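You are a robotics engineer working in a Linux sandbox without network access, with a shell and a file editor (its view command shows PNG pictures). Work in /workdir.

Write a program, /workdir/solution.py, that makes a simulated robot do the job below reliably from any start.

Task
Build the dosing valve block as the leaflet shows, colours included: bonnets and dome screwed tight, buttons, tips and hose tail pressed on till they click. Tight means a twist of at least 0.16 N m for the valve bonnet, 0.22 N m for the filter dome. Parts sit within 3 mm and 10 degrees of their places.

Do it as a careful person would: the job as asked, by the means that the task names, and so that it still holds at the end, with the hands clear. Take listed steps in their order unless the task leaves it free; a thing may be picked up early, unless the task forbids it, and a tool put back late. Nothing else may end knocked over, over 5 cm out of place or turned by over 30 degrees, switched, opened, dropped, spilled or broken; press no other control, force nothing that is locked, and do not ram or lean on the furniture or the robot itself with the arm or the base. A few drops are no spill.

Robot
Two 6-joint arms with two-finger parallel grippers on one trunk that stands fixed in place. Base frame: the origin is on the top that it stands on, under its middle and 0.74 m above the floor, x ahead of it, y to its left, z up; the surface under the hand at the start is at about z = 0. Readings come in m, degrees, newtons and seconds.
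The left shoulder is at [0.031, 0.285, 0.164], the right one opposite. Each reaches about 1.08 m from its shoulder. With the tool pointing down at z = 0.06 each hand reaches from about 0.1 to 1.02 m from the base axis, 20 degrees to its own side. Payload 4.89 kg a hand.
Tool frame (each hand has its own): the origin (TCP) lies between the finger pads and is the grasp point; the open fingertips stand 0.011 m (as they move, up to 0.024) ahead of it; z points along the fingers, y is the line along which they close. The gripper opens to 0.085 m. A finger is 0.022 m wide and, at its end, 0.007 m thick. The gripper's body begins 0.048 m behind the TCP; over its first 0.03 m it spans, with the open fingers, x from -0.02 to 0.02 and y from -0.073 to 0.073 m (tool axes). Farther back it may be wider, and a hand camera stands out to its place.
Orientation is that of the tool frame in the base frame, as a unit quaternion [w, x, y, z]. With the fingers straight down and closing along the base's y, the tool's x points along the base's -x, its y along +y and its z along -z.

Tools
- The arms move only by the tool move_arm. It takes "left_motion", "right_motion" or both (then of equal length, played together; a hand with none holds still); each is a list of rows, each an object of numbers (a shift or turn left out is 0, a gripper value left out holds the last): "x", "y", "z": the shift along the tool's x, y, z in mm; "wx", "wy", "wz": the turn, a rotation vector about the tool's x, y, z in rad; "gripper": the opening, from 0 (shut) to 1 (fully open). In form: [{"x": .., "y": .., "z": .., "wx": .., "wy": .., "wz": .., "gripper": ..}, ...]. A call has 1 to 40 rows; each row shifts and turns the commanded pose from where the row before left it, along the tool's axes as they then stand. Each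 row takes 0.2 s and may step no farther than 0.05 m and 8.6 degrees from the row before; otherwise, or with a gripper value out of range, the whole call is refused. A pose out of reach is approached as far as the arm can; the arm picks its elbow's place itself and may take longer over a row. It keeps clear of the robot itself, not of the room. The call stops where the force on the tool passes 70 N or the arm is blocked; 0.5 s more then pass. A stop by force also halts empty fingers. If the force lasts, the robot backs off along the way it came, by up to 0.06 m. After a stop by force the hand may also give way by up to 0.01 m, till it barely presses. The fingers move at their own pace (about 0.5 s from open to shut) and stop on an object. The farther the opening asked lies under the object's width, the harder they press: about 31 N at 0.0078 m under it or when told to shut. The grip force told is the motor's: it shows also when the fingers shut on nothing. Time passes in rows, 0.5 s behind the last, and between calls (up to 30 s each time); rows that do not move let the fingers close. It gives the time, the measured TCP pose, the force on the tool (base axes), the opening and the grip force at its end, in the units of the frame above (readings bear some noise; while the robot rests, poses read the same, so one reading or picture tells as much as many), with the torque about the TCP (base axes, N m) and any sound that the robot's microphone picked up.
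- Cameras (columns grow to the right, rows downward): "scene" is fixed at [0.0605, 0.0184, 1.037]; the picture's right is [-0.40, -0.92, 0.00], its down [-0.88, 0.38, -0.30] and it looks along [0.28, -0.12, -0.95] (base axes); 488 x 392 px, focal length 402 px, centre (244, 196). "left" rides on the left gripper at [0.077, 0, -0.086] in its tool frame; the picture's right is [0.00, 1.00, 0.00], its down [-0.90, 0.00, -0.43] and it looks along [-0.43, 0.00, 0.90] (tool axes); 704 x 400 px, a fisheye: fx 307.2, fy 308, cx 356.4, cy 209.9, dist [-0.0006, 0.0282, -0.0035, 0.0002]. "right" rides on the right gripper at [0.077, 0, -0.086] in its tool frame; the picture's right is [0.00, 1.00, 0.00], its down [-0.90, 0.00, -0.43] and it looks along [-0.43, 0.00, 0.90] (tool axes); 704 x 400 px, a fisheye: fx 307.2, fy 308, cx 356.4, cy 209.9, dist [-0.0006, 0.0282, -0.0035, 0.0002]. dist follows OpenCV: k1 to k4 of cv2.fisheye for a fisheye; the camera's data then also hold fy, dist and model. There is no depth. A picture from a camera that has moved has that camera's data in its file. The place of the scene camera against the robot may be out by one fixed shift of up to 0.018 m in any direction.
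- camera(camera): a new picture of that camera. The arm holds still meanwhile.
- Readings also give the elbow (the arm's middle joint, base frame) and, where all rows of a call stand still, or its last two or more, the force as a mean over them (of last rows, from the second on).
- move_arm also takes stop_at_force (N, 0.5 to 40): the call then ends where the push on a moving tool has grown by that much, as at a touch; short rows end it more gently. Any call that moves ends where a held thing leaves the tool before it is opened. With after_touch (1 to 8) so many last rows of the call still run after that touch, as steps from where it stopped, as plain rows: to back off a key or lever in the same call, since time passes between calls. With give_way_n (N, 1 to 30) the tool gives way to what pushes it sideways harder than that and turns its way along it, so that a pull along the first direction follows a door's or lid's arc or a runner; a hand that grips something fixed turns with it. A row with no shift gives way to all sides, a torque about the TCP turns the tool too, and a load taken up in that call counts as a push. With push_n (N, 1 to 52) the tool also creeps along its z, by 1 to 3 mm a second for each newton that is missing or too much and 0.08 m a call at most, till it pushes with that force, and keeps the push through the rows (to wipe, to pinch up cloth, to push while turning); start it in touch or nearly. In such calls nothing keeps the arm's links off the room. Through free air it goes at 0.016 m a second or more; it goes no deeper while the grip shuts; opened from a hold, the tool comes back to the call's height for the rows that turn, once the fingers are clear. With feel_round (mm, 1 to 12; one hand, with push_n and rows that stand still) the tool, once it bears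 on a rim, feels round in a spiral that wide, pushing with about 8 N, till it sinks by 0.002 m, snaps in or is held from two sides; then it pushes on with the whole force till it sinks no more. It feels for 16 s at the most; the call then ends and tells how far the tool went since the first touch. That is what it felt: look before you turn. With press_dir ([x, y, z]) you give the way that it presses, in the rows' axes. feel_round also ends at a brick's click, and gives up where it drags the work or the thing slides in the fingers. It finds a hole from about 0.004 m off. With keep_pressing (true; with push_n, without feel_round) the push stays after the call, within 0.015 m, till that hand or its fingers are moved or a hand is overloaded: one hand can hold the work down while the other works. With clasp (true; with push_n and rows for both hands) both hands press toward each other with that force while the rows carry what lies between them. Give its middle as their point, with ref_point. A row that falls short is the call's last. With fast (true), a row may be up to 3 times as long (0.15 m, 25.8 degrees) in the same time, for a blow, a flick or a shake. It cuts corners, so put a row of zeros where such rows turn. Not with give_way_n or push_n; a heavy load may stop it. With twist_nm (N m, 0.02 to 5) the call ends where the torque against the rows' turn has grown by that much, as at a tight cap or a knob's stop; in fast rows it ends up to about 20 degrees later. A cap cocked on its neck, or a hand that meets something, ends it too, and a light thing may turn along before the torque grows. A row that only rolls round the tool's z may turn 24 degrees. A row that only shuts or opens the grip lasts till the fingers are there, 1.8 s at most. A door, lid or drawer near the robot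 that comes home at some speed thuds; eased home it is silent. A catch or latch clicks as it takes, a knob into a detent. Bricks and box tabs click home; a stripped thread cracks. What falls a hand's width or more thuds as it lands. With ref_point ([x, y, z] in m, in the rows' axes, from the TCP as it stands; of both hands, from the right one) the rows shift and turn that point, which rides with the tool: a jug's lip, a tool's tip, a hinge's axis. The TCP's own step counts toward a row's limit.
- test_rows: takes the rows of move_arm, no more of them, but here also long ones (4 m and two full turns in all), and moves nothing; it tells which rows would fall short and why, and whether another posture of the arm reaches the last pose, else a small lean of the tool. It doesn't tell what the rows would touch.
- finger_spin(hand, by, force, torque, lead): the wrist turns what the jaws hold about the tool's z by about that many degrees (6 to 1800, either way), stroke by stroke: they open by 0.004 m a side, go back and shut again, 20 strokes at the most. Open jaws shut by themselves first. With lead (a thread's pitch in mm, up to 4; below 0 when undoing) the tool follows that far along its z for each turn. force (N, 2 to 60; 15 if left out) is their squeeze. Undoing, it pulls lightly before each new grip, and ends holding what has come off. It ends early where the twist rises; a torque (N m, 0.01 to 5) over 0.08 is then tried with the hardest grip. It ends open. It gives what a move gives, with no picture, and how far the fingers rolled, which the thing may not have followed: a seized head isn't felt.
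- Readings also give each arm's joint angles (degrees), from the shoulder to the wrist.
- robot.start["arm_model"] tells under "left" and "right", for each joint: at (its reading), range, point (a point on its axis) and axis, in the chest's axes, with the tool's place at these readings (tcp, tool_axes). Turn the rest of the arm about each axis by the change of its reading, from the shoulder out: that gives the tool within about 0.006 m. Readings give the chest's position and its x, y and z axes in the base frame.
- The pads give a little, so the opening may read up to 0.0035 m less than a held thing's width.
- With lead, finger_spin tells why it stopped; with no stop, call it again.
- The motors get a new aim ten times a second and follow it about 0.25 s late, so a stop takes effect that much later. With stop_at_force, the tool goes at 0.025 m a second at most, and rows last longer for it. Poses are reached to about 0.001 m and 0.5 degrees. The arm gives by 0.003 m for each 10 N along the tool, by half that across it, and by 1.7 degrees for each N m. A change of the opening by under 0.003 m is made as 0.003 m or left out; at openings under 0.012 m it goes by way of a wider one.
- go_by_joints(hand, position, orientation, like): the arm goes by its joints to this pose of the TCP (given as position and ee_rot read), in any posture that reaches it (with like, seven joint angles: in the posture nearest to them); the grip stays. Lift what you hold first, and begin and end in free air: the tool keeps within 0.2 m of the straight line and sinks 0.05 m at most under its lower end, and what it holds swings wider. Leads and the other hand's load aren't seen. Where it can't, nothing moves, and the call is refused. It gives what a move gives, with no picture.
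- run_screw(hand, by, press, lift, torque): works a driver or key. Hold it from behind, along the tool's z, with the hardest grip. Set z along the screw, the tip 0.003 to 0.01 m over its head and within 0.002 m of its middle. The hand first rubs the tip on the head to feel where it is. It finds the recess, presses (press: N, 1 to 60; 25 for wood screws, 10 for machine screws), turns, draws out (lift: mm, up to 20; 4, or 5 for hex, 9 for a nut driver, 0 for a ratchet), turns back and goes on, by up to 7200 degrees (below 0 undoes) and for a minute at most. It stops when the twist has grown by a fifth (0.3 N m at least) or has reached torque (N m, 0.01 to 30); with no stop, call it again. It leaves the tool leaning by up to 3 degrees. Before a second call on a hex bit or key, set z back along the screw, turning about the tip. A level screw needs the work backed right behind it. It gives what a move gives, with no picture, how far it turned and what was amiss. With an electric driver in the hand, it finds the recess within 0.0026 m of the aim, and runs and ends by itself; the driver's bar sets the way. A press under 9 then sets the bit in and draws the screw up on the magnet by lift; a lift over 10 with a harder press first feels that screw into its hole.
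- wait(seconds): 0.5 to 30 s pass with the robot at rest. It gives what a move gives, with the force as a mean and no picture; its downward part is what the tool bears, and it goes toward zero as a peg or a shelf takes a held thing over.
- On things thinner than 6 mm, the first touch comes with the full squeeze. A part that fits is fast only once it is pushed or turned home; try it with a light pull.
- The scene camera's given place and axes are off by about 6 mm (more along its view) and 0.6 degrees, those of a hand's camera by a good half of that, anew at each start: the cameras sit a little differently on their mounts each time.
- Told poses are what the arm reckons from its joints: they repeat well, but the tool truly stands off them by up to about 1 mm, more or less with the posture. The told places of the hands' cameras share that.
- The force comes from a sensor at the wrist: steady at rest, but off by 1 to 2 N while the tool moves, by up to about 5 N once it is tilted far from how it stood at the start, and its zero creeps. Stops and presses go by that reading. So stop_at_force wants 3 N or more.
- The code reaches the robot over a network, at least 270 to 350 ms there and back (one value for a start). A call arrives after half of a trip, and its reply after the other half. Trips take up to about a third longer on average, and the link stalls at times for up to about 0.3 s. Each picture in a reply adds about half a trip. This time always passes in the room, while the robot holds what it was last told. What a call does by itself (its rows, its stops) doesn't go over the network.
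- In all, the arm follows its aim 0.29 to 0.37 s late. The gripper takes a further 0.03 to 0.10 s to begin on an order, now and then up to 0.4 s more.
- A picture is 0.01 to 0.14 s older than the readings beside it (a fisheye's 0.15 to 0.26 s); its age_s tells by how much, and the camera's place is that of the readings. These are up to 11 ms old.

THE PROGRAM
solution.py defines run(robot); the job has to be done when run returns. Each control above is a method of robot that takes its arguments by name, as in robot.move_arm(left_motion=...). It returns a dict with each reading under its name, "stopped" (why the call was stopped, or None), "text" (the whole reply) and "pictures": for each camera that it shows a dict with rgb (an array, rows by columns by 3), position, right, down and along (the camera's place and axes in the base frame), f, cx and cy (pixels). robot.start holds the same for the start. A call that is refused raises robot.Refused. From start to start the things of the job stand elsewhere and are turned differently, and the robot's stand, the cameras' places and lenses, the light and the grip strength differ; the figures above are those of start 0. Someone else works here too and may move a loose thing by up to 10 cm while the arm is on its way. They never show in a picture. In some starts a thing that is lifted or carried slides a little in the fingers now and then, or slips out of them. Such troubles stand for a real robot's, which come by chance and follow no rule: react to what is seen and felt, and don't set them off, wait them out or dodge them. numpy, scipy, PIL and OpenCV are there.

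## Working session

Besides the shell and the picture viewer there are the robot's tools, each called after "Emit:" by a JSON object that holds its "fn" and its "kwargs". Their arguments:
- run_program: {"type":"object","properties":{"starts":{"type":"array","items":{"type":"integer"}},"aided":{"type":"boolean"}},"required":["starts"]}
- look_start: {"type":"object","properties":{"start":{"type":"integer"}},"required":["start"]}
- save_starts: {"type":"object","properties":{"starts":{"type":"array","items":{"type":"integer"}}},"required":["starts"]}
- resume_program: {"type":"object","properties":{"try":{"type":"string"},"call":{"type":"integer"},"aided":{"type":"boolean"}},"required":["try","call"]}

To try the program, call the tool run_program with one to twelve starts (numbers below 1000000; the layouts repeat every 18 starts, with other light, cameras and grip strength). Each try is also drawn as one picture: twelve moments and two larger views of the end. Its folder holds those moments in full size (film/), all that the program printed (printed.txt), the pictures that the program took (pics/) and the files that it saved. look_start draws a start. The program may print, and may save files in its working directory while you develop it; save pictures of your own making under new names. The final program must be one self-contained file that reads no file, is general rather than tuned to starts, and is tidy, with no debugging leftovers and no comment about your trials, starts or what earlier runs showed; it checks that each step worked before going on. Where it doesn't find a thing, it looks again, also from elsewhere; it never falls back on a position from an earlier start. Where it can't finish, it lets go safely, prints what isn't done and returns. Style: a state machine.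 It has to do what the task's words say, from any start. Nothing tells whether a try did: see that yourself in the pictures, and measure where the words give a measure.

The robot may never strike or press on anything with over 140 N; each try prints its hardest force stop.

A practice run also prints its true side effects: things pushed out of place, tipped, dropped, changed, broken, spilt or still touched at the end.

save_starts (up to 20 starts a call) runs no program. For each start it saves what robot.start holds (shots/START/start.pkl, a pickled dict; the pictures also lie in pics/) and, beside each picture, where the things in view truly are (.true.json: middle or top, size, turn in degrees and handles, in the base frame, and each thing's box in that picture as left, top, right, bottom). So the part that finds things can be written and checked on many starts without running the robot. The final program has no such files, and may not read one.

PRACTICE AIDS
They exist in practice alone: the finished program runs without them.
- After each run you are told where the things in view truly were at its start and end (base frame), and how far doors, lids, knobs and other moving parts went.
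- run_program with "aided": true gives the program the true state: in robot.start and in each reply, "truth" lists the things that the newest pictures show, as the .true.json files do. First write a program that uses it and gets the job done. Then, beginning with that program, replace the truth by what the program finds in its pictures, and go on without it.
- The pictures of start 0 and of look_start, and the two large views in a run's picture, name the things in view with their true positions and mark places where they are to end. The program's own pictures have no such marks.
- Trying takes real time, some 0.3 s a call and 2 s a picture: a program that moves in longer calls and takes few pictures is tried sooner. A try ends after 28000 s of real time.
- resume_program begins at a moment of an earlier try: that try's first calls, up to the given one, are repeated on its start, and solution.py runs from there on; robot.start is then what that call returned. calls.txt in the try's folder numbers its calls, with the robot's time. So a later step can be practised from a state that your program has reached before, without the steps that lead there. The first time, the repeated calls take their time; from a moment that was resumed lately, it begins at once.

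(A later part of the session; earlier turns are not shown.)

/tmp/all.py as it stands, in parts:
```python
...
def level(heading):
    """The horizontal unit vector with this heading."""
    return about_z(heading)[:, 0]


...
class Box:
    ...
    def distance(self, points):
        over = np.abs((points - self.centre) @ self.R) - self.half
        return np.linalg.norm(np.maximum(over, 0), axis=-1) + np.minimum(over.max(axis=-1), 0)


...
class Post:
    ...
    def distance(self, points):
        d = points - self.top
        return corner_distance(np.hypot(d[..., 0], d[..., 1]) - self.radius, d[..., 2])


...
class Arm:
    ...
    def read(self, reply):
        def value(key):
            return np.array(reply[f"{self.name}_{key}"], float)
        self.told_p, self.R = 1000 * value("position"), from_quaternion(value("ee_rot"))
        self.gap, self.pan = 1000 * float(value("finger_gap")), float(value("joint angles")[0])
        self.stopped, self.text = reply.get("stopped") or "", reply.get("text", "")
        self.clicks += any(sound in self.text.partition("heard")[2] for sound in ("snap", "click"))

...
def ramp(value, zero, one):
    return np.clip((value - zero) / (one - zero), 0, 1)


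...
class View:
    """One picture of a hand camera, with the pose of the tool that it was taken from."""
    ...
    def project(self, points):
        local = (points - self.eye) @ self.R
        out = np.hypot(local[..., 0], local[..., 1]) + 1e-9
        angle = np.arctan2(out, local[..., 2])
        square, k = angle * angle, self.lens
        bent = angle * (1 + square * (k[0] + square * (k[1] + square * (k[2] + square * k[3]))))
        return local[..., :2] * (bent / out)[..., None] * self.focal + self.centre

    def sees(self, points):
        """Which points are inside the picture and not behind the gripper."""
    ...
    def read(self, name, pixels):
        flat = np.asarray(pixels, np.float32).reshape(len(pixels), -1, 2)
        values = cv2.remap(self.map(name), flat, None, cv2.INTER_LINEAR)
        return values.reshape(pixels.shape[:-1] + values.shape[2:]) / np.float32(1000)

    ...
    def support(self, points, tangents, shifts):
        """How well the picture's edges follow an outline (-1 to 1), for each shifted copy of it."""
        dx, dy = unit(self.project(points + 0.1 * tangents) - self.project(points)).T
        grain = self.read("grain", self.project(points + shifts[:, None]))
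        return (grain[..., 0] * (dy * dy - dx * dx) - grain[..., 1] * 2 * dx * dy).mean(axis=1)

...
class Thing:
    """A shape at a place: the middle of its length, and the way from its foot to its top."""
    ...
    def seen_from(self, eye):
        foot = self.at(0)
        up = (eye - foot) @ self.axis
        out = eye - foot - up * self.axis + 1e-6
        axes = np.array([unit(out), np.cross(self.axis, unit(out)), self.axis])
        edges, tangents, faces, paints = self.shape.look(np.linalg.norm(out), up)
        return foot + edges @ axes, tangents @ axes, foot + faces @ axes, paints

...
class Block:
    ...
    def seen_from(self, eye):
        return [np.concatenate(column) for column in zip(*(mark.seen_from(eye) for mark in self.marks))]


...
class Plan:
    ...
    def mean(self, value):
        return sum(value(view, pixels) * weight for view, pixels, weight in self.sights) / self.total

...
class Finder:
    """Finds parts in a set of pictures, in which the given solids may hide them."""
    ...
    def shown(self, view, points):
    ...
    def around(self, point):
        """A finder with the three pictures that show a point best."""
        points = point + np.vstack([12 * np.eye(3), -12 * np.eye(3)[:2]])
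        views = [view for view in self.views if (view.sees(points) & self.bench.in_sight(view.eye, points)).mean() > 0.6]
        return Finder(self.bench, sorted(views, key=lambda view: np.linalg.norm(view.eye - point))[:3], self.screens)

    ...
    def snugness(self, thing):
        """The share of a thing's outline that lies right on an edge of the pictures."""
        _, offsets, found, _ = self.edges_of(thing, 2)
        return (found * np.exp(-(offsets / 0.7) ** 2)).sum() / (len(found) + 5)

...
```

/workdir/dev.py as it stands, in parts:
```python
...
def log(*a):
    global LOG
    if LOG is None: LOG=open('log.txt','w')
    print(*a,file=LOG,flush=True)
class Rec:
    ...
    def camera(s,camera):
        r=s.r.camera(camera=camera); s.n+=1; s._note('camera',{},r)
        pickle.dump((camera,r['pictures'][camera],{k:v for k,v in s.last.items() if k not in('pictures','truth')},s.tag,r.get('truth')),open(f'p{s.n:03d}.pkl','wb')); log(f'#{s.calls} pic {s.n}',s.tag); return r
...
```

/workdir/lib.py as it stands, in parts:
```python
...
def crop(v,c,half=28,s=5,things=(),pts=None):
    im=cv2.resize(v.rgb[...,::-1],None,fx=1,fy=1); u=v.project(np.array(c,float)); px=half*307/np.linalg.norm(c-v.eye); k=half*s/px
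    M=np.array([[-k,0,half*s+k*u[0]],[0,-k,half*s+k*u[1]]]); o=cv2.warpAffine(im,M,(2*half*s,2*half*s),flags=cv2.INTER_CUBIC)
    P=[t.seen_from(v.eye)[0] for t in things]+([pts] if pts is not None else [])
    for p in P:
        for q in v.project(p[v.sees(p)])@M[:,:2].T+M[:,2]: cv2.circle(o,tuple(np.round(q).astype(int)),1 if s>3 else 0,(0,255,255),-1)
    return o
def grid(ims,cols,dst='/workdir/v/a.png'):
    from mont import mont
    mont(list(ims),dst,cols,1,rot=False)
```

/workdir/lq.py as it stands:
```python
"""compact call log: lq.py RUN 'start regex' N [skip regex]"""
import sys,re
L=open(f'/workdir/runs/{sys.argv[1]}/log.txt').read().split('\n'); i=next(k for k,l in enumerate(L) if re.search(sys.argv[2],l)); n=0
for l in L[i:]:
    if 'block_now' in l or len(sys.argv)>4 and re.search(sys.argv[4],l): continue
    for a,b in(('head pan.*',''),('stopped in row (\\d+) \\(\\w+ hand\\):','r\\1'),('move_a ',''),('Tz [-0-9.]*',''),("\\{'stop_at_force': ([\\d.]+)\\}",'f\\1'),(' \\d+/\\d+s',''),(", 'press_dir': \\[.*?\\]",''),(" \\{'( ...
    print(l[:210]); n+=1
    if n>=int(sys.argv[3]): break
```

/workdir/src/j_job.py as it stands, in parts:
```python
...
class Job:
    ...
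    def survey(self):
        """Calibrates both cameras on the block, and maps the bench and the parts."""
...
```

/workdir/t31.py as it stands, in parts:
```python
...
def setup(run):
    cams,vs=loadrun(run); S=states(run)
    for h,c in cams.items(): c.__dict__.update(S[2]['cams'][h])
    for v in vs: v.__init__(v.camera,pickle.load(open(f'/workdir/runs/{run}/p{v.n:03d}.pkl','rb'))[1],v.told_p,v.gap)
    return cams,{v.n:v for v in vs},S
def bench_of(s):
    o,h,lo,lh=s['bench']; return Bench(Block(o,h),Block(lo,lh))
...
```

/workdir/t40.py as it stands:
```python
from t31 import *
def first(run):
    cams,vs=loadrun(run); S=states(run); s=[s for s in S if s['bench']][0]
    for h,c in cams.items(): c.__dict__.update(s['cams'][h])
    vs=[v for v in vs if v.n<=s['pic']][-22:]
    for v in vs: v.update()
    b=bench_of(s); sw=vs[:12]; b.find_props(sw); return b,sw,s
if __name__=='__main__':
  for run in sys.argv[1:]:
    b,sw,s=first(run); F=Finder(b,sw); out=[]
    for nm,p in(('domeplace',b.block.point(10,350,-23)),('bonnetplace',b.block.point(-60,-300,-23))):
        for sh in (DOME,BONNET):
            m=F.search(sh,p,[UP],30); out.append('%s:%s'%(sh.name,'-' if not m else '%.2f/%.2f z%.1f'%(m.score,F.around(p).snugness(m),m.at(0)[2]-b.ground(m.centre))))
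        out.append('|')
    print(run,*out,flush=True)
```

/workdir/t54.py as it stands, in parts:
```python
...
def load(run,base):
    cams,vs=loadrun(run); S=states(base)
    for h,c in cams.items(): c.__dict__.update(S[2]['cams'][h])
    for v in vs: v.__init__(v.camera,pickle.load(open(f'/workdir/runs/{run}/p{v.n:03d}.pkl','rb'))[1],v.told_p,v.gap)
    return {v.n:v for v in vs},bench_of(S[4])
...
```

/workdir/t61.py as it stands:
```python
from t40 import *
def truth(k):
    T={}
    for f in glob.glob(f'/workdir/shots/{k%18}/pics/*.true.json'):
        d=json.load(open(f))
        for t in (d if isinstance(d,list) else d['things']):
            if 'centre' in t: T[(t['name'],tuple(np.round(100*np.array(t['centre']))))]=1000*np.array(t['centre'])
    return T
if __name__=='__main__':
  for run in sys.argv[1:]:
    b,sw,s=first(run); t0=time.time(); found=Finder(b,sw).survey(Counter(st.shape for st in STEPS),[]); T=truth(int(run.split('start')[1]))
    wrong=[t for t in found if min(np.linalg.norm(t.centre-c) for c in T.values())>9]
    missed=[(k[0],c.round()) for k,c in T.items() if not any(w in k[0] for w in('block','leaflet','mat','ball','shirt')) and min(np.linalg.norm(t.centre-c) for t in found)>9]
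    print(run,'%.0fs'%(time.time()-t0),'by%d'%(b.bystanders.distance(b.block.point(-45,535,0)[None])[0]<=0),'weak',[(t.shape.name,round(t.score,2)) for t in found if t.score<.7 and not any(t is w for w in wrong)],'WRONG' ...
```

```bash
cd /workdir && export OMP_NUM_THREADS=1 OPENBLAS_NUM_THREADS=1 && grep -n "rolled" dev.py; python lq.py 025_start60 '== survey' 40 '^#' | grep -i "spring\|nozzle"; python lq.py 025_start60 '== choose spring \(right' 70 '^#|^ [a-z]+ (button|tip|hose|nozzle|dome|bonnet)|spare (white|black)|== choose|^ survey' | cut -c1-130 | head -48; echo; echo ==== 85;  python lq.py 025_start85 '== survey' 40 '^#' | grep -i "spring\|bonnet"; python lq.py 025_start85 '== choose spring \(right' 60 '^#|^ [a-z]+ (button|tip|hose|nozzle|dome)|spare (white|black)|== choose|^ survey' | cut -c1-130
```

```text
 black nozzle [384.7 -305.2 26.1] l0.0 h163 s1.08
 white nozzle [486.6 144.1 26.1] l0.0 h-15 s1.03
 steel spring [354.3 146.8 18.6] l0.0 h10 s0.91
 steel spring [384.5 114.5 15.1] l0.0 h-141 s0.39
 spare steel spring [354.7 44. 20.6] l86.9 h-89 s0.40
 spare steel spring [498.3 124.4 17. ] l86.6 h-143 s0.33 
== inspect spring (right) 
 examine None 
== search spring (right)
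== inspect spring (right)
 examine None 
== search spring (right)
== inspect spring (right)
 examine None 
== search spring (right)
 survey 
 blue button [274.6 204.3 16.5] l0.0 h77 s1.35
 red button [274.4 -395.3 17.7] l0.0 h27 s1.32
 white bonnet [364.6 -395.4 34.6] l0.0 h12 s1.24
 yellow tip [254.7 44.5 25. ] l0.0 h114 s1.24
 black dome [434.6 254.7 37.2] l1.7 h136 s1.20
 black nozzle [384.5 -305.3 26.1] l0.0 h173 s1.10
 white bonnet [445. 98.2 28.7] l90.9 h-59 s1.00
 brass hose tail [254.6 -35. 32.5] l0.0 h-10 s0.69
 purple tip [168.9 -263.8 6.8] l91.4 h-157 s0.63
 steel spring [452.1 57.2 19.5] l7.9 h93 s0.41
 white nozzle [579.9 157.4 10.5] l90.0 h-68 s0.49
 spare steel spring [384.4 114.4 15.2] l0.0 h-125 s0.38
 spare steel spring [354.7 43.9 20.1] l88.5 h-90 s0.40
== inspect spring (right)
 examine steel spring [461.3 63.4 20.9] l35.6 h107 s0.00 snug 0.38 n2 
== search spring (right)
 survey 
 yellow tip [254.6 44.5 25.4] l0.0 h-39 s1.32
 red button [274.4 -395.5 17.4] l0.0 h36 s1.31
 blue button [274.7 204.3 17.1] l0.0 h-41 s1.31
 white bonnet [364.9 -395.4 34.6] l0.0 h139 s1.30
 black nozzle [385.2 -304.8 26.4] l3.2 h-138 s1.04
 brass hose tail [254.5 -35. 32.3] l0.0 h-54 s0.96
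 white bonnet [445.2 98. 28.4] l90.2 h-59 s1.15
 black dome [435. 254.3 33.8] l0.6 h-164 s0.90
 steel spring [586.7 151.3 10.6] l8.7 h-133 s0.70
 purple tip [168.1 -264.1 6.7] l84.4 h19 s0.62
 white nozzle [251.9 -171. 20.3] l88.3 h-77 s0.30
 spare steel spring [384.3 114.8 15.6] l4.6 h107 s0.49
 spare steel spring [464.4 -374.4 18.7] l0.0 h-30 s0.33 
== inspect spring (right)
 examine None 
== search spring (right)
 survey 
 steel spring [456.5 48.1 20.5] l85.5 h179 s0.37 
== search spring (right)
== inspect spring (right)
 examine steel spring [465.1 -375. 18.6] l0.0 h71 s0.53 snug 0.30 n2 

==== 85
 white bonnet [314.5 -394.5 35.3] l0.0 h23 s1.22
 steel spring [434.5 197.4 19.5] l3.9 h169 s1.00
 steel spring [414.7 -375.6 19. ] l0.0 h-50 s0.91
 white bonnet [339.3 178.1 28.9] l89.6 h37 s0.94
== inspect spring (right) 
 examine None 
== search spring (right)
 survey 
 steel spring [303.8 71.2 19.2] l1.0 h110 s1.82 
== inspect spring (right)
 examine steel spring [333. 68.5 18.8] l73.0 h162 s0.14 snug 0.32 n2 
== search spring (right)
 survey 
 steel spring [345.5 -330.2 19.5] l3.7 h20 s0.92 
== inspect spring (right)
 examine None 
== search spring (right)
 survey 
 steel spring [421.3 4.8 19. ] l0.0 h-43 s1.18 
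== plan spring (right)
 left [421.3 4.8 41.1] h0 t0.0 open 26 > [374.5 -184.8 120.1] h0 t-0.0 
== approach spring (right)
 follow steel spring [421.5 4.7 19. ] l0.0 h74 s0.00 d[0.1 -0. 0. ] snug 0.23 
== inspect spring (right)
 examine None 
== search spring (right)
 survey 
 steel spring [365.8 220.8 19.8] l6.9 h63 s0.58
 spare steel spring [405.8 -212.7 23.2] l0.0 h3 s0.91
 spare steel spring [404.9 -172.6 23.9] l7.6 h39 s0.85
 spare steel spring [368.9 -123.9 54.3] l0.0 h-162 s0.43
 spare steel spring [404.6 28.4 23.3] l0.0 h3 s0.45 
== search spring (right)
== inspect spring (right)
 examine steel spring [366.3 216.1 21.7] l35.7 h111 s1.26 snug 0.50 n2 
== plan spring (right)
 NO PLAN 
== shove spring (right)
== inspect spring (right)
 examine steel spring [359.2 235.8 16.8] l86.0 h-68 s0.96 snug 0.41 n3 
== plan spring (right)
 NO PLAN 
== shove spring (right)
== inspect spring (right)
 examine steel spring [359.1 236.1 16.2] l89.6 h-70 s0.83 snug 0.48 n3 
== plan spring (right)
 NO PLAN 
== shove spring (right)
== inspect spring (right)
 examine steel spring [358.9 236.1 16.6] l87.4 h-69 s1.01 snug 0.48 n3 
== plan spring (right)
 NO PLAN 
== shove spring (right)
== inspect spring (right)
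 examine steel spring [359.3 236. 16.5] l88.0 h-69 s0.88 snug 0.41 n3 
== plan spring (right)
 NO PLAN 
== shove spring (right)
== inspect spring (right)
 examine steel spring [359.1 236. 16.2] l89.9 h-70 s0.84 snug 0.49 n3 
== plan spring (right)
 NO PLAN 
== shove spring (right)
== inspect spring (right)
```

```bash
cd /workdir && export OMP_NUM_THREADS=1 OPENBLAS_NUM_THREADS=1 && python lq.py 025_start85 'examine steel spring \[366.3' 26 'TEST' | cut -c1-130; grep -n "pic " runs/025_start60/log.txt | sed -n '44,110p' | awk '{printf "%s:%s ", $(NF-2), $NF}'; python lq.py 025_start60 'examine steel spring \[465.1' 3; grep -n -B8 'examine steel spring \[465.1' runs/025_start60/log.txt | grep pic
```

```text
 examine steel spring [366.3 216.1 21.7] l35.7 h111 s1.26 snug 0.50 n2 
== plan spring (right)
 NO PLAN 
== shove spring (right)
#273 l [480.6 500.1 359.5] F [-0.4 -0.8 0.3] g 85.3/0 
#275 r [389.1 197.5 86.7] F [0.4 -0.9 -0.6] g 0.0/28 
#277 r [389. 197.4 43.3] F [0.1 -0.1 0. ] g 0.0/28 f4.5 
#278 r [362.6 218.8 43.3] F [0.1 -0.3 -0.3] g 0.0/27 f4.5 
#279 r [363.2 219. 88.6] F [0. -0.1 -1.5] g 0.0/28 
== inspect spring (right)
#281 r [478.5 -499. 362.6] F [0.1 -0.2 -0.4] g 0.0/27 
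#283 l [359.8 238.5 55.7] F [-0.5 -0.4 0.3] g 85.3/0 
#284 pic 70 7 inspect
#286 l [329.8 262.5 111.7] F [1. -2.6 -0.7] g 85.3/0 
#287 pic 71 7 inspect
#289 l [347.2 211.2 79.9] F [-1. 1.4 1.1] g 85.3/0 
#290 pic 72 7 inspect
 examine steel spring [359.2 235.8 16.8] l86.0 h-68 s0.96 snug 0.41 n3 
== plan spring (right)
 NO PLAN 
== shove spring (right)
== inspect spring (right)
#292 l [365.5 238.7 53. ] F [-0.3 -0.5 0.1] g 85.3/0 
#293 pic 73 7 inspect
#295 l [359.9 215. 74.7] F [-1. 1.2 1.4] g 85.3/0 
#296 pic 74 7 inspect
44:inspect 45:approach 46:aim 47:check 48:approach 49:aim 50:check 51:approach 52:aim 53:check 54:inspect 55:inspect 56:approach 57:aim 58:check 59:approach 60:aim 61:check 62:inspect 63:inspect 64:inspect 65:inspect 66:inspect 67:inspect 68:inspect 69:inspect 70:search 71:search 72:search 73:search 74:search 75:search 76:search 77:search 78:search 79:search 80:search 81:search 82:inspect 83:inspect 84:search 85:search 86:search 87:search 88:search 89:search 90:search 91:search 92:search 93:search 94:search 95:search 96:inspect 97:inspect 98:search 99:search 100:search 101:inspect 102:inspect 103:approach 104:aim 105:check 106:approach 107:inspect 108:inspect 109:approach 110:aim Traceback (most recent call last):
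  File "/workdir/lq.py", line 3, in <module>
    L=open(f'/workdir/runs/{sys.argv[1]}/log.txt').read().split('\n'); i=next(k for k,l in enumerate(L) if re.search(sys.argv[2],l)); n=0
                                                                         ~~~~^^^^^^^^^^^^^^^^^^^^^^^^^^^^^^^^^^^^^^^^^^^^^^^^^^^^^^^
StopIteration
```

```bash
cd /workdir && export OMP_NUM_THREADS=1 OPENBLAS_NUM_THREADS=1 && cat > t63.py <<'EOF'
from t61 import *
ims=[]
def both(v,c):
    a=crop(v,c,22,5); keep=v.rgb; m=(v.map('steel')*.255).astype(np.uint8); v.rgb=np.dstack([m,m,m]); b=crop(v,c,22,5); v.rgb=keep; return [a,b]
cams,V,S=setup('025_start60'); c=A(465,-375,19)
for n in (1,2,101,102): ims+=both(V[n],c)
b=bench_of([s for s in S if s['bench']][0]); t=Thing(SPRING,c,UP)
for n in (1,2,3,101,102):
    v=V[n]; e,tg,f,p=t.seen_from(v.eye); s=v.sees(e)
    if s.any(): print(n,s.mean().round(2),'outline %.2f'%v.support(e[s],tg[s],np.zeros((1,3)))[0],'steel %.2f'%v.read('steel',v.project(f)[None]).mean())
print({h:c.white for h,c in cams.items()})
del V
cams,V,S=setup('025_start85'); c=A(359,236,16)
ims+=[crop(V[n],A(366,216,21),55,2) for n in (68,69)]+[crop(V[n],c,55,2) for n in (70,72)]
grid(ims,4)
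EOF
python t63.py
```

```text
1 1.0 outline 0.37 steel 0.43
2 1.0 outline 0.36 steel 0.42
101 1.0 outline 0.43 steel 0.41
102 1.0 outline 0.55 steel 0.60
{'right': array([4.64, 4.63, 4.67], dtype=float32), 'left': array([4.58, 4.55, 4.56], dtype=float32)}
```

View /workdir/v/a.png

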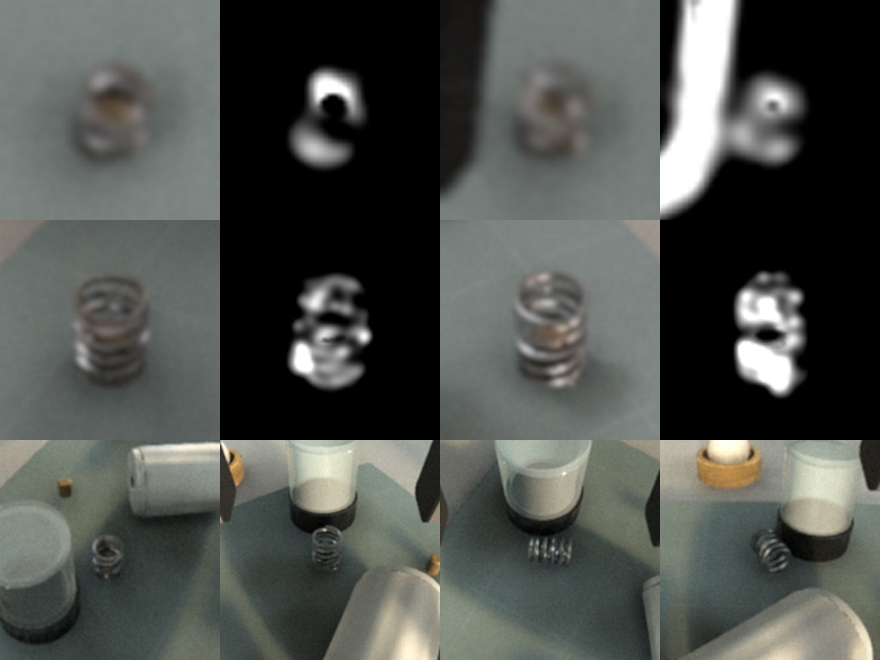

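```bash
cd /workdir && export OMP_NUM_THREADS=1 OPENBLAS_NUM_THREADS=1 && cat > t64.py <<'EOF'
from t61 import *
# candidates for springs in first surveys, with raw features
def raw(v):
    if not hasattr(v,'raw'):
        logs=np.log(cv2.GaussianBlur(v.rgb,(3,3),0.6)+np.float32(8))-np.float32(v.camera.white); w,g,l=cv2.split(cv2.transform(logs,OPPONENTS))
        gl=cv2.GaussianBlur(np.abs(l-cv2.GaussianBlur(l,(0,0),2.5)),(0,0),2); v.raw=np.dstack([w,g,l,gl])
    return v.raw
def at(v,px): return cv2.remap(raw(v),np.float32(px)[None],None,cv2.INTER_LINEAR)[0]
def feats(F,t):
    out=[]
    for v in F.around(t.centre).views:
        e,tg,f,p=t.seen_from(v.eye); se,sf=F.shown(v,e),F.shown(v,f)
        if se.sum()<8 or sf.sum()<3: continue
        c=v.project(t.centre); pe=v.project(e); r=np.linalg.norm(pe-c,axis=1).max(); ring=c+(1.25*r+4)*np.array([level(a)[:2] for a in range(0,360,10)])
        out.append(dict(share=se.mean(),outline=v.support(e[se],tg[se],np.zeros((1,3)))[0],face=at(v,v.project(f[sf])),ring=at(v,ring),dist=np.linalg.norm(v.eye-t.centre)))
    return out
lk=View.likeness
def like(s,paint):
    if paint!='steel': return lk(s,paint)
    w,g,l,gl=cv2.split(raw(s)); return ramp(gl,0.02,0.07)*ramp(np.hypot(w,g),0.5,0.3)*ramp(l,-1.5,-1.2)
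View.likeness=like
rk=Finder.ranked; res=[]
def ranked(s,matches,wanted,mir):
    r=rk(s,matches,wanted,mir); others=[t for t in r[0] if t.shape is not SPRING and t.score>.55]
    for m in matches:
        if m.shape is SPRING and not any(map(m.overlaps,others)):
            d=min(np.linalg.norm(m.centre-c) for c in TS); res.append(dict(run=RUN,c=m.centre,lean=m.lean,score=m.score,true=d<7,snug=s.around(m.centre).snugness(m),near=min(o.distance(m.centre[None])[0] for o in others),views=feats(s,m)))
    for c in TS:
        if not any(x['run']==RUN and np.linalg.norm(x['c']-c)<7 for x in res): print(RUN,'no candidate at',c.round(),flush=True)
    return r
Finder.ranked=ranked
for RUN in sys.argv[2:]:
    try: b,sw,s=first(RUN)
    except Exception as e: print(RUN,'skip'); continue
    TS=list({tuple(c.round(-1)):c for k,c in truth(int(RUN.split('start')[1])).items() if 'spring' in k[0]}.values())
    w=Counter(st.shape for st in STEPS); w[SPRING]=9; Finder(b,sw).survey(w,[])
pickle.dump(res,open(sys.argv[1],'wb'))
EOF
R=($(ls -d runs/025_* runs/015_* runs/012_start{4,5,6,7,8,10,13,14,15,16} | xargs -n1 basename)); 
(timeout 570 python t64.py o64a.pk ${R[@]:0:17} > o1.txt 2>&1 & timeout 570 python t64.py o64b.pk ${R[@]:17} > o2.txt 2>&1; wait); cat o1.txt o2.txt; ls o64*
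```

```text
o64a.pk
o64b.pk
```

```bash
cd /workdir && export OMP_NUM_THREADS=1 OPENBLAS_NUM_THREADS=1 && cat > t65.py <<'EOF'
from lib import *
res=[r for r in pickle.load(open('o64a.pk','rb'))+pickle.load(open('o64b.pk','rb')) if r['views']]
def agg(r,f): return sum(v['share']*f(v) for v in r['views'])/sum(v['share'] for v in r['views'])
FE=dict(score=lambda r:r['score'],snug=lambda r:r['snug'],near=lambda r:r['near'],lean=lambda r:min(r['lean'],180-r['lean']),nv=lambda r:sum(v['share'] for v in r['views']),
 outline=lambda r:agg(r,lambda v:v['outline']),glit=lambda r:agg(r,lambda v:v['face'][:,3].mean()),glitlow=lambda r:agg(r,lambda v:np.quantile(v['face'][:,3],.25)),
 chroma=lambda r:agg(r,lambda v:np.hypot(*v['face'][:,:2].T).mean()),light=lambda r:agg(r,lambda v:v['face'][:,2].mean()),
 ringglit=lambda r:agg(r,lambda v:v['ring'][:,3].mean()),ringmed=lambda r:agg(r,lambda v:np.median(v['ring'][:,3])),dl=lambda r:agg(r,lambda v:v['face'][:,2].mean()-np.median(v['ring'][:,2])),
 lstd=lambda r:agg(r,lambda v:v['face'][:,2].std()))
if __name__=='__main__':
    y=np.array([r['true'] for r in res]); print(y.sum(),(~y).sum())
    for k,f in FE.items():
        x=np.array([f(r) for r in res]); print('%-8s'%k,np.quantile(x[y],[0,.05,.25,.5,.75,.95,1]),np.quantile(x[~y],[0,.05,.25,.5,.75,.95,1]))
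    for r in sorted([r for r in res if not r['true']],key=lambda r:-r['score'])[:14]: print(r['run'],r['c'].round(),' '.join('%s %.2f'%(k,f(r)) for k,f in FE.items()))
EOF
python t65.py
```

```text
68 248
score    [0.75 0.81 1.05 1.17 1.25 1.45 1.52] [0.   0.21 0.36 0.53 0.7  1.21 1.49]
snug     [0.36 0.42 0.46 0.5  0.53 0.57 0.58] [0.07 0.25 0.33 0.4  0.47 0.56 0.68]
near     [ 32.59  41.23  53.31  61.41  62.16  79.95 177.53] [  6.67   9.35  31.37  60.77  75.64 196.51 268.82]
lean     [0.   0.   0.   0.   0.   4.81 8.72] [ 0.    0.    3.21 79.74 86.79 89.43 89.99]
nv       [2.58 2.67 3.   3.   3.   3.   3.  ] [0.81 1.44 2.41 2.88 3.   3.   3.  ]
outline  [0.25 0.32 0.42 0.47 0.51 0.58 0.6 ] [0.02 0.07 0.2  0.28 0.39 0.71 0.8 ]
glit     [0.08 0.09 0.1  0.12 0.13 0.18 0.21] [0.02 0.04 0.06 0.07 0.11 0.19 0.25]
glitlow  [0.06 0.06 0.08 0.09 0.1  0.14 0.17] [0.   0.03 0.04 0.05 0.07 0.13 0.18]
chroma   [0.04 0.05 0.06 0.09 0.11 0.15 0.17] [0.01 0.03 0.05 0.08 0.22 0.39 0.48]
light    [-0.35 -0.24 -0.17 -0.11 -0.02  0.2   0.27] [-0.83 -0.54 -0.29 -0.06  0.32  0.53  0.78]
ringglit [0.01 0.01 0.01 0.02 0.02 0.05 0.06] [0.01 0.01 0.03 0.04 0.05 0.07 0.1 ]
ringmed  [0.01 0.01 0.01 0.01 0.01 0.01 0.02] [0.   0.01 0.02 0.02 0.03 0.05 0.08]
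dl       [-0.43 -0.38 -0.3  -0.27 -0.22 -0.11 -0.06] [-0.88 -0.55 -0.4  -0.24  0.12  0.34  0.51]
lstd     [0.15 0.18 0.2  0.22 0.25 0.33 0.37] [0.05 0.08 0.13 0.18 0.25 0.43 0.48]
012_start13 [ 331. -318.   14.] score 1.49 snug 0.35 near 50.34 lean 89.08 nv 2.86 outline 0.43 glit 0.17 glitlow 0.12 chroma 0.10 light -0.83 ringglit 0.04 ringmed 0.03 dl -0.88 lstd 0.43
025_start68 [385. 115.  16.] score 1.46 snug 0.40 near 23.83 lean 0.00 nv 3.00 outline 0.72 glit 0.12 glitlow 0.09 chroma 0.23 light -0.31 ringglit 0.06 ringmed 0.04 dl -0.27 lstd 0.19
012_start13 [333. 109.  17.] score 1.39 snug 0.47 near 23.98 lean 5.97 nv 3.00 outline 0.65 glit 0.18 glitlow 0.15 chroma 0.31 light -0.21 ringglit 0.03 ringmed 0.02 dl -0.38 lstd 0.30
025_start66 [385. 115.  16.] score 1.38 snug 0.67 near 17.22 lean 9.26 nv 3.00 outline 0.77 glit 0.17 glitlow 0.12 chroma 0.27 light -0.50 ringglit 0.06 ringmed 0.04 dl -0.60 lstd 0.24
015_start42 [384. 115.  16.] score 1.35 snug 0.51 near 29.76 lean 0.00 nv 3.00 outline 0.74 glit 0.14 glitlow 0.09 chroma 0.24 light -0.33 ringglit 0.03 ringmed 0.03 dl -0.48 lstd 0.21
012_start5 [384. 115.  16.] score 1.30 snug 0.52 near 68.66 lean 0.00 nv 3.00 outline 0.75 glit 0.14 glitlow 0.09 chroma 0.25 light -0.23 ringglit 0.03 ringmed 0.03 dl -0.49 lstd 0.19
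015_start45 [386. 115.  16.] score 1.30 snug 0.53 near 14.88 lean 5.01 nv 3.00 outline 0.74 glit 0.17 glitlow 0.11 chroma 0.25 light -0.46 ringglit 0.07 ringmed 0.05 dl -0.51 lstd 0.25
015_start44 [335. 214.  18.] score 1.29 snug 0.51 near 21.15 lean 8.42 nv 3.00 outline 0.71 glit 0.17 glitlow 0.12 chroma 0.26 light -0.33 ringglit 0.05 ringmed 0.03 dl -0.51 lstd 0.25
025_start65 [385. 115.  18.] score 1.27 snug 0.68 near 13.56 lean 9.37 nv 3.00 outline 0.74 glit 0.17 glitlow 0.11 chroma 0.26 light -0.51 ringglit 0.10 ringmed 0.07 dl -0.50 lstd 0.23
015_start36 [385. 114.  16.] score 1.26 snug 0.57 near 17.87 lean 4.11 nv 3.00 outline 0.75 glit 0.17 glitlow 0.11 chroma 0.26 light -0.46 ringglit 0.06 ringmed 0.04 dl -0.52 lstd 0.24
025_start60 [385. 114.  16.] score 1.25 snug 0.57 near 28.88 lean 5.61 nv 3.00 outline 0.76 glit 0.14 glitlow 0.09 chroma 0.24 light -0.29 ringglit 0.04 ringmed 0.04 dl -0.43 lstd 0.20
015_start38 [385. 114.  16.] score 1.22 snug 0.57 near 46.66 lean 6.81 nv 3.00 outline 0.79 glit 0.14 glitlow 0.09 chroma 0.26 light -0.29 ringglit 0.04 ringmed 0.04 dl -0.50 lstd 0.20
015_start41 [386. 115.  17.] score 1.21 snug 0.60 near 69.75 lean 8.43 nv 3.00 outline 0.79 glit 0.14 glitlow 0.08 chroma 0.25 light -0.30 ringglit 0.03 ringmed 0.03 dl -0.49 lstd 0.21
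012_start8 [335. 214.  18.] score 1.20 snug 0.48 near 21.01 lean 8.37 nv 3.00 outline 0.64 glit 0.18 glitlow 0.13 chroma 0.26 light -0.34 ringglit 0.05 ringmed 0.03 dl -0.54 lstd 0.24
```

```bash
cd /workdir && export OMP_NUM_THREADS=1 OPENBLAS_NUM_THREADS=1 && cat > t66.py <<'EOF'
from t65 import *
y=np.array([r['true'] for r in res])
def sc(r,g,c,l,iso=None):
    t=0
    for v in r['views']:
        f=v['face']; like=ramp(f[:,3],*g)*ramp(np.hypot(f[:,0],f[:,1]),*c)*ramp(f[:,2],*l)
        t+=v['share']*v['outline']*ramp(like.mean(),.25,.9)
    s=t/max(sum(v['share'] for v in r['views']),1.5)/.4
    return s
for g,c,l in [((.04,.12),(.32,.2),(-1.5,-1.2)),((.03,.08),(.32,.2),(-1.5,-1.2)),((.03,.07),(.32,.2),(-1.1,-.8)),((.03,.07),(.3,.18),(-1.1,-.8)),((.02,.06),(.3,.18),(-1.1,-.8)),((.03,.07),(.36,.22),(-1.1,-.8))]:
  for mode in range(3):
    x=np.array([sc(r,g,c,l)*(min(1,r['snug']/.45) if mode else 1)*(ramp(FE['ringmed'](r),.05,.015) if mode==2 else 1) for r in res])
    worse=[sum(x[j]>x[i] for j in range(len(res)) if res[j]['run']==res[i]['run'] and not y[j]) for i in np.where(y)[0]]
    print(g,c,l,mode,'true',np.sort(x[y])[:5],'false',np.sort(x[~y])[::-1][[0,2,5,10,20,40]],'outranked',sum(worse),max(worse))
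EOF
python t66.py
```

```text
(0.04, 0.12) (0.32, 0.2) (-1.5, -1.2) 0 true [0.28 0.29 0.3  0.45 0.49] false [0.81 0.7  0.63 0.56 0.5  0.42] outranked 12 4
(0.04, 0.12) (0.32, 0.2) (-1.5, -1.2) 1 true [0.28 0.29 0.29 0.45 0.49] false [0.7  0.63 0.57 0.52 0.47 0.38] outranked 10 2
(0.04, 0.12) (0.32, 0.2) (-1.5, -1.2) 2 true [0.28 0.29 0.29 0.45 0.49] false [0.51 0.44 0.38 0.36 0.32 0.25] outranked 1 1
(0.03, 0.08) (0.32, 0.2) (-1.5, -1.2) 0 true [0.59 0.61 0.66 0.73 0.74] false [1.03 0.94 0.86 0.82 0.73 0.64] outranked 7 2
(0.03, 0.08) (0.32, 0.2) (-1.5, -1.2) 1 true [0.59 0.61 0.66 0.66 0.73] false [1.03 0.86 0.85 0.8  0.7  0.58] outranked 6 2
(0.03, 0.08) (0.32, 0.2) (-1.5, -1.2) 2 true [0.59 0.61 0.66 0.66 0.73] false [0.77 0.62 0.57 0.53 0.46 0.4 ] outranked 0 0
(0.03, 0.07) (0.32, 0.2) (-1.1, -0.8) 0 true [0.62 0.66 0.74 0.75 0.81] false [1.1  0.99 0.88 0.84 0.79 0.67] outranked 7 2
(0.03, 0.07) (0.32, 0.2) (-1.1, -0.8) 1 true [0.62 0.66 0.66 0.74 0.75] false [1.1  0.94 0.88 0.83 0.76 0.6 ] outranked 7 2
(0.03, 0.07) (0.32, 0.2) (-1.1, -0.8) 2 true [0.62 0.66 0.66 0.74 0.74] false [0.83 0.65 0.6  0.56 0.5  0.39] outranked 2 1
(0.03, 0.07) (0.3, 0.18) (-1.1, -0.8) 0 true [0.62 0.66 0.71 0.75 0.79] false [1.08 0.94 0.85 0.82 0.77 0.65] outranked 7 2
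(0.03, 0.07) (0.3, 0.18) (-1.1, -0.8) 1 true [0.62 0.66 0.66 0.7  0.75] false [1.08 0.89 0.85 0.8  0.73 0.59] outranked 6 2
(0.03, 0.07) (0.3, 0.18) (-1.1, -0.8) 2 true [0.62 0.66 0.66 0.7  0.74] false [0.83 0.62 0.58 0.55 0.5  0.39] outranked 0 0
(0.02, 0.06) (0.3, 0.18) (-1.1, -0.8) 0 true [0.64 0.7  0.75 0.81 0.81] false [1.18 1.06 1.02 0.95 0.86 0.73] outranked 10 2
(0.02, 0.06) (0.3, 0.18) (-1.1, -0.8) 1 true [0.64 0.66 0.7  0.75 0.78] false [1.18 1.03 1.01 0.95 0.86 0.67] outranked 10 2
(0.02, 0.06) (0.3, 0.18) (-1.1, -0.8) 2 true [0.64 0.66 0.7  0.74 0.78] false [0.96 0.69 0.66 0.64 0.58 0.45] outranked 2 1
(0.03, 0.07) (0.36, 0.22) (-1.1, -0.8) 0 true [0.62 0.66 0.75 0.79 0.81] false [1.14 1.05 0.95 0.89 0.82 0.68] outranked 9 2
(0.03, 0.07) (0.36, 0.22) (-1.1, -0.8) 1 true [0.62 0.66 0.66 0.75 0.79] false [1.14 1.01 0.95 0.89 0.8  0.6 ] outranked 8 2
(0.03, 0.07) (0.36, 0.22) (-1.1, -0.8) 2 true [0.62 0.66 0.66 0.74 0.79] false [0.86 0.7  0.61 0.57 0.51 0.39] outranked 2 1
```

```bash
cd /workdir && export OMP_NUM_THREADS=1 OPENBLAS_NUM_THREADS=1 && cat t41.py; sed -n 1,60p dev.py | grep -n "def \|text" ; python - <<'EOF'
from t31 import *
for run,ns,nm in (('025_start85',(56,57,58,68,69,70),'spring'),):
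    for n in ns:
        rec=pickle.load(open(f'runs/{run}/p{n:03d}.pkl','rb')); print(n,rec[3],[(np.round(1000*np.array(t['centre'])).tolist(),t.get('tilt')) for t in rec[4] if nm in t['name']])
last=None
for f in sorted(glob.glob('runs/025_start60/p[0-9]*.pkl')):
    rec=pickle.load(open(f,'rb')); x=[np.round(1000*np.array(t['centre'])).tolist() for t in rec[4] if 'white noz' in t['name']]
    if x and (last is None or np.linalg.norm(np.array(x[0])-last)>2): print(f[-7:],rec[3],x); last=np.array(x[0])
    elif x and 60<int(f[-7:-4])<72: print('  ',f[-7:],'same')
EOF
python lq.py 025_start60 '== inspect spring \(right' 16 'TEST'
```

```text
from t31 import *
import re
import functools
setup=functools.lru_cache(1)(setup)
def inspections(run,name):
    cams,V,S=setup(run)
    for s,nx in zip(S,S[1:]):
        if s['state']=='inspect' and s['part'] and SHAPES[s['part'][0]].name==name:
            vs=[V[n] for n in range(s['pic']+1,nx['pic']+1)]; b=bench_of(s)
            scr=[Thing(SHAPES[i],c,a,sc) for i,c,a,sc in s['loose'] if sc>LIKELY]+[t.thing(b.block,t.home) for t in STEPS[:s['progress']]]
            i,c,a,sc=s['part']; yield Finder(b,vs,scr),Thing(SHAPES[i],c,a,sc),nx['part'] and Thing(SHAPES[nx['part'][0]],*nx['part'][1:])
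if __name__=='__main__':
  ims=[]
  for run in sys.argv[1:]:
    for F,old,new in inspections(run,'bonnet'):
        if not new or not 25<new.lean<155: continue
        other=F.settle(F.slid(new.flipped(),np.outer(np.arange(-4,4.1,.5),new.axis)))
        print(run,new.centre.round(),'s %.2f snug %.2f | flipped s %.2f snug %.2f'%(new.score,F.snugness(new),other.score,F.snugness(other)))
        if F.snugness(new)<.38: ims+=[crop(v,new.centre,45,3,[new]) for v in F.views]
  grid(ims,6)
5:def log(*a):
11:    def __init__(s,robot): s.r=robot; s.start=robot.start; s.Refused=robot.Refused; s.last=robot.start; s.n=0; s.calls=0; s.tag=''; s.t0=time.time()
12:    def _note(s,name,kw,r):
16:        if name=='test_rows' and 'every row' not in r['text']: log(f'#{s.calls} TEST',r['text'][:300])
19:        extra=[l for l in r.get('text','').split('\n') if l.strip() and not any(l.startswith(p) for p in('time_s','left_','right_','chest'))]
22:    def camera(s,camera):
25:    def __getattr__(s,name):
27:        def g(**kw):
56 7 search [([366.0, 219.0, 19.0], 0), ([376.0, -95.0, 83.0], 0)]
57 7 inspect [([366.0, 219.0, 19.0], 0), ([376.0, -95.0, 83.0], 0)]
58 7 inspect [([366.0, 219.0, 19.0], 0), ([376.0, -95.0, 83.0], 0)]
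68 7 inspect [([366.0, 219.0, 19.0], 0), ([376.0, -95.0, 83.0], 0)]
69 7 inspect [([366.0, 219.0, 19.0], 0), ([376.0, -95.0, 83.0], 0)]
70 7 inspect [([359.0, 236.0, 16.0], 90), ([376.0, -95.0, 83.0], 0)]
001.pkl 0 survey [[487.0, 145.0, 27.0]]
   061.pkl same
   062.pkl same
   063.pkl same
   064.pkl same
   065.pkl same
   066.pkl same
   067.pkl same
   068.pkl same
   069.pkl same
070.pkl 7 search [[581.0, 159.0, 11.0]]
   071.pkl same
== inspect spring (right) 
#276 l [383.2 115.8 51.3] F [0.2 0.3 0.6] g 85.1/0 
#277 pic 62 7 inspect
#279 l [383.7 113.9 52.3] F [0.1 0.6 1.3] g 85.1/0 
#280 pic 63 7 inspect
 examine None 
== choose spring (right)
== search spring (right)
== inspect spring (right)
#282 l [375.4 44.4 78.1] F [0.3 0.5 1.4] g 85.1/0 
#283 pic 64 7 inspect
#285 l [354.7 38. 82.2] F [-0.5 0.5 1.7] g 85.1/0 
#286 pic 65 7 inspect
#288 l [354.9 54.7 56.4] F [0.2 0.2 -0.1] g 85.1/0 
#289 pic 66 7 inspect
 examine None 
```

```bash
cd /workdir && export OMP_NUM_THREADS=1 OPENBLAS_NUM_THREADS=1 && python lq.py 025_start67 '== choose purple' 42 'pic |^#\d+ [lr] .* g 8[45]' | cut -c1-200;  python lq.py 025_start60 '#29[0-9] pic 69' 9 | cut -c1-120; python - <<'EOF'
import re
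L=open('/workdir/runs/025_start59/log.txt').read()
print([l for l in L.split('\n') if 'rolled' in l][:2])
EOF
sed -n 12,21p dev.py
```

```text
== choose purple tip (right) 
== inspect purple tip (right) 
#435 r [111.8 -288.1 30.6] F [-1.3 1.4 1.7] g 85.2/0 
#438 r [111.2 -289.2 31.7] F [-1.1 1.5 1.5] g 85.2/0 
#441 r [188.8 -317.8 32.6] F [-3.9 1.7 1.9] g 85.2/0 
 examine purple tip [128.5 -317. 6.9] l91.9 h-166 s1.37 snug 0.53 n3 
== plan purple tip (right) 
 NO PLAN 
== shove purple tip (right)
#444 r [165.2 -322.9 102.6] F [-3.4 0.9 0.1] g 0.0/28 r14 the arm was blocked (arm near the robot's body) stops so far: 1
#445 TEST right hand would fall short: row 3 (row 3: the arm would meet the robot's body; short by 0.006 m and 0.0 degrees; no clear posture reaches the last pose from here; it does with the tool turn
#447 r [146.6 -315.9 79.1] F [-2. 1.2 1.3] g 0.0/28 stops so far: 1
#449 r [145.8 -316.2 34.8] F [-2.2 1.2 1.3] g 0.0/28 f4.5 stops so far: 1
#450 r [137.3 -306.9 34.5] F [-2.3 1. 2.7] g 0.0/28 f4.5 r7 TOUCH stops so far: 1
#451 r [136.6 -307.6 79.2] F [-2.2 0.8 1. ] g 0.0/29 stops so far: 1
== inspect purple tip (right)
#453 r [121.9 -285.6 39.7] F [-2.2 -0.2 0.5] g 85.2/0 stops so far: 1
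#456 r [122. -285.6 39.7] F [-1.5 -0.3 0.5] g 85.2/0 stops so far: 1
#459 r [183. -310.2 33.1] F [-3.9 1.5 1.6] g 85.2/0 stops so far: 1
 examine purple tip [125.8 -314.3 7. ] l92.8 h-164 s1.22 snug 0.57 n3 
== plan purple tip (right)
 NO PLAN 
== shove purple tip (right)
#462 r [163.4 -320.3 102.8] F [-3.8 0.9 1. ] g 0.0/28 r14 the arm was blocked (arm near the robot's body) stops so far: 2
#463 TEST right hand would fall short: row 4 (row 4: the arm would meet the robot's body; short by 0.014 m and 0.0 degrees; no clear posture reaches the last pose from here; it does with the tool turn
#465 r [136.8 -287.1 74.9] F [-3.3 1. 0.8] g 0.0/29 stops so far: 2
#467 r [136.6 -287.5 30.6] F [-3.1 1.3 1.1] g 0.0/28 f4.5 stops so far: 2
#468 r [143.2 -309.5 29.9] F [-3.6 1.2 1. ] g 0.0/28 f4.5 r10 TOUCH stops so far: 2
#469 r [142.8 -309.2 74.5] F [-2.9 0.6 0.2] g 0.0/28 stops so far: 2
== inspect purple tip (right)
#471 r [148.5 -299.8 61.9] F [-2. 0. 0.2] g 85.2/0 stops so far: 2
#474 r [148.6 -299.7 61.9] F [-2. 0. 0.6] g 85.2/0 stops so far: 2
#477 r [191.3 -330.9 32.4] F [-4.1 1.8 1.6] g 85.2/0 stops so far: 2
 examine purple tip [125.3 -325.9 6.7] l89.8 h178 s1.24 snug 0.60 n3 
== plan purple tip (right)
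 NO PLAN 
== shove purple tip (right)
#480 r [171.4 -330.1 103.4] F [-2.9 0.7 0.2] g 0.0/28 r14 the arm was blocked (arm near the robot's body) stops so far: 3
#482 r [141.5 -300.9 75.3] F [-2.9 0.7 0.7] g 0.0/29 stops so far: 3
#484 r [141.4 -301. 30.3] F [-3.2 0.8 1.1] g 0.0/28 f4.5 stops so far: 3
#485 r [141.1 -317.6 30. ] F [-3.4 0.7 0.4] g 0.0/29 f4.5 r8 TOUCH stops so far: 3
#486 r [140.7 -317.7 74.6] F [-3.5 0.7 0. ] g 0.0/28 stops so far: 3
#298 pic 69 7 inspect
 examine None 
== choose spring (right)
== search spring (right)
#300 l [449.7 329.7 210.3] F [0. 0.2 0.3] g 0.0/30 
#301 pic 70 7 search
#303 l [380.3 330.2 199.8] F [-0.2 0.3 0.9] g 0.0/31 
#304 pic 71 7 search
#306 l [290.3 330.2 190.8] F [-0.2 0.1 1.7] g 0.0/31 
["#257 1388/579s finger l [424.7  -5.  101.9] F [-0.7  0.1 -0.3] Tz -0.03 g 58.1/0 {'by': 1500, 'force': 25, 'torque': 0.3, 'lead': 1.5} the twist at the wrist rose to the torque asked for fingers rolled: 1037.0 | strokes: 8", "#278 1703/676s finger l [423.8  -4.9 112.4] F [-0.9  0.8 -0.1] Tz -0.02 g 57.0/0 {'by': -1800, 'force': 25, 'torque': 0.6, 'lead': -1.5}  fingers rolled: -840.0 | strokes: 6"]
    def _note(s,name,kw,r):
        s.calls+=1
        if 'left_position' in r: s.last=r
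        h=kw.get('hand') or ('left' if 'left_motion' in kw else 'right')
        if name=='test_rows' and 'every row' not in r['text']: log(f'#{s.calls} TEST',r['text'][:300])
        if name in('camera','test_rows'): return
        o={k:v for k,v in kw.items() if not k.endswith('motion') and k!='hand'}
        extra=[l for l in r.get('text','').split('\n') if l.strip() and not any(l.startswith(p) for p in('time_s','left_','right_','chest'))]
        extra=[l for l in extra if 'joints allow' not in l and not l.startswith('stopped')]; st=(r['stopped'] or '').replace('the force on the tool changed by as much as was asked','TOUCH').split('; the commanded')[0]
        log(f"#{s.calls} {time.time()-s.t0:.0f}/{r['time_s']:.0f}s {name[:6]} {h[0]}",np.round(np.array(r[h+'_position'])*1000,1),'F',np.round(r[h+'_force'],1),'Tz %.2f'%r[h+'_wrist_torque'][2],'g %.1f/%.0f'%(r[h+'_finger_gap']*1000,r[h+'_gripper_force']),o or '',st,' | '.join(extra)[:400])
```

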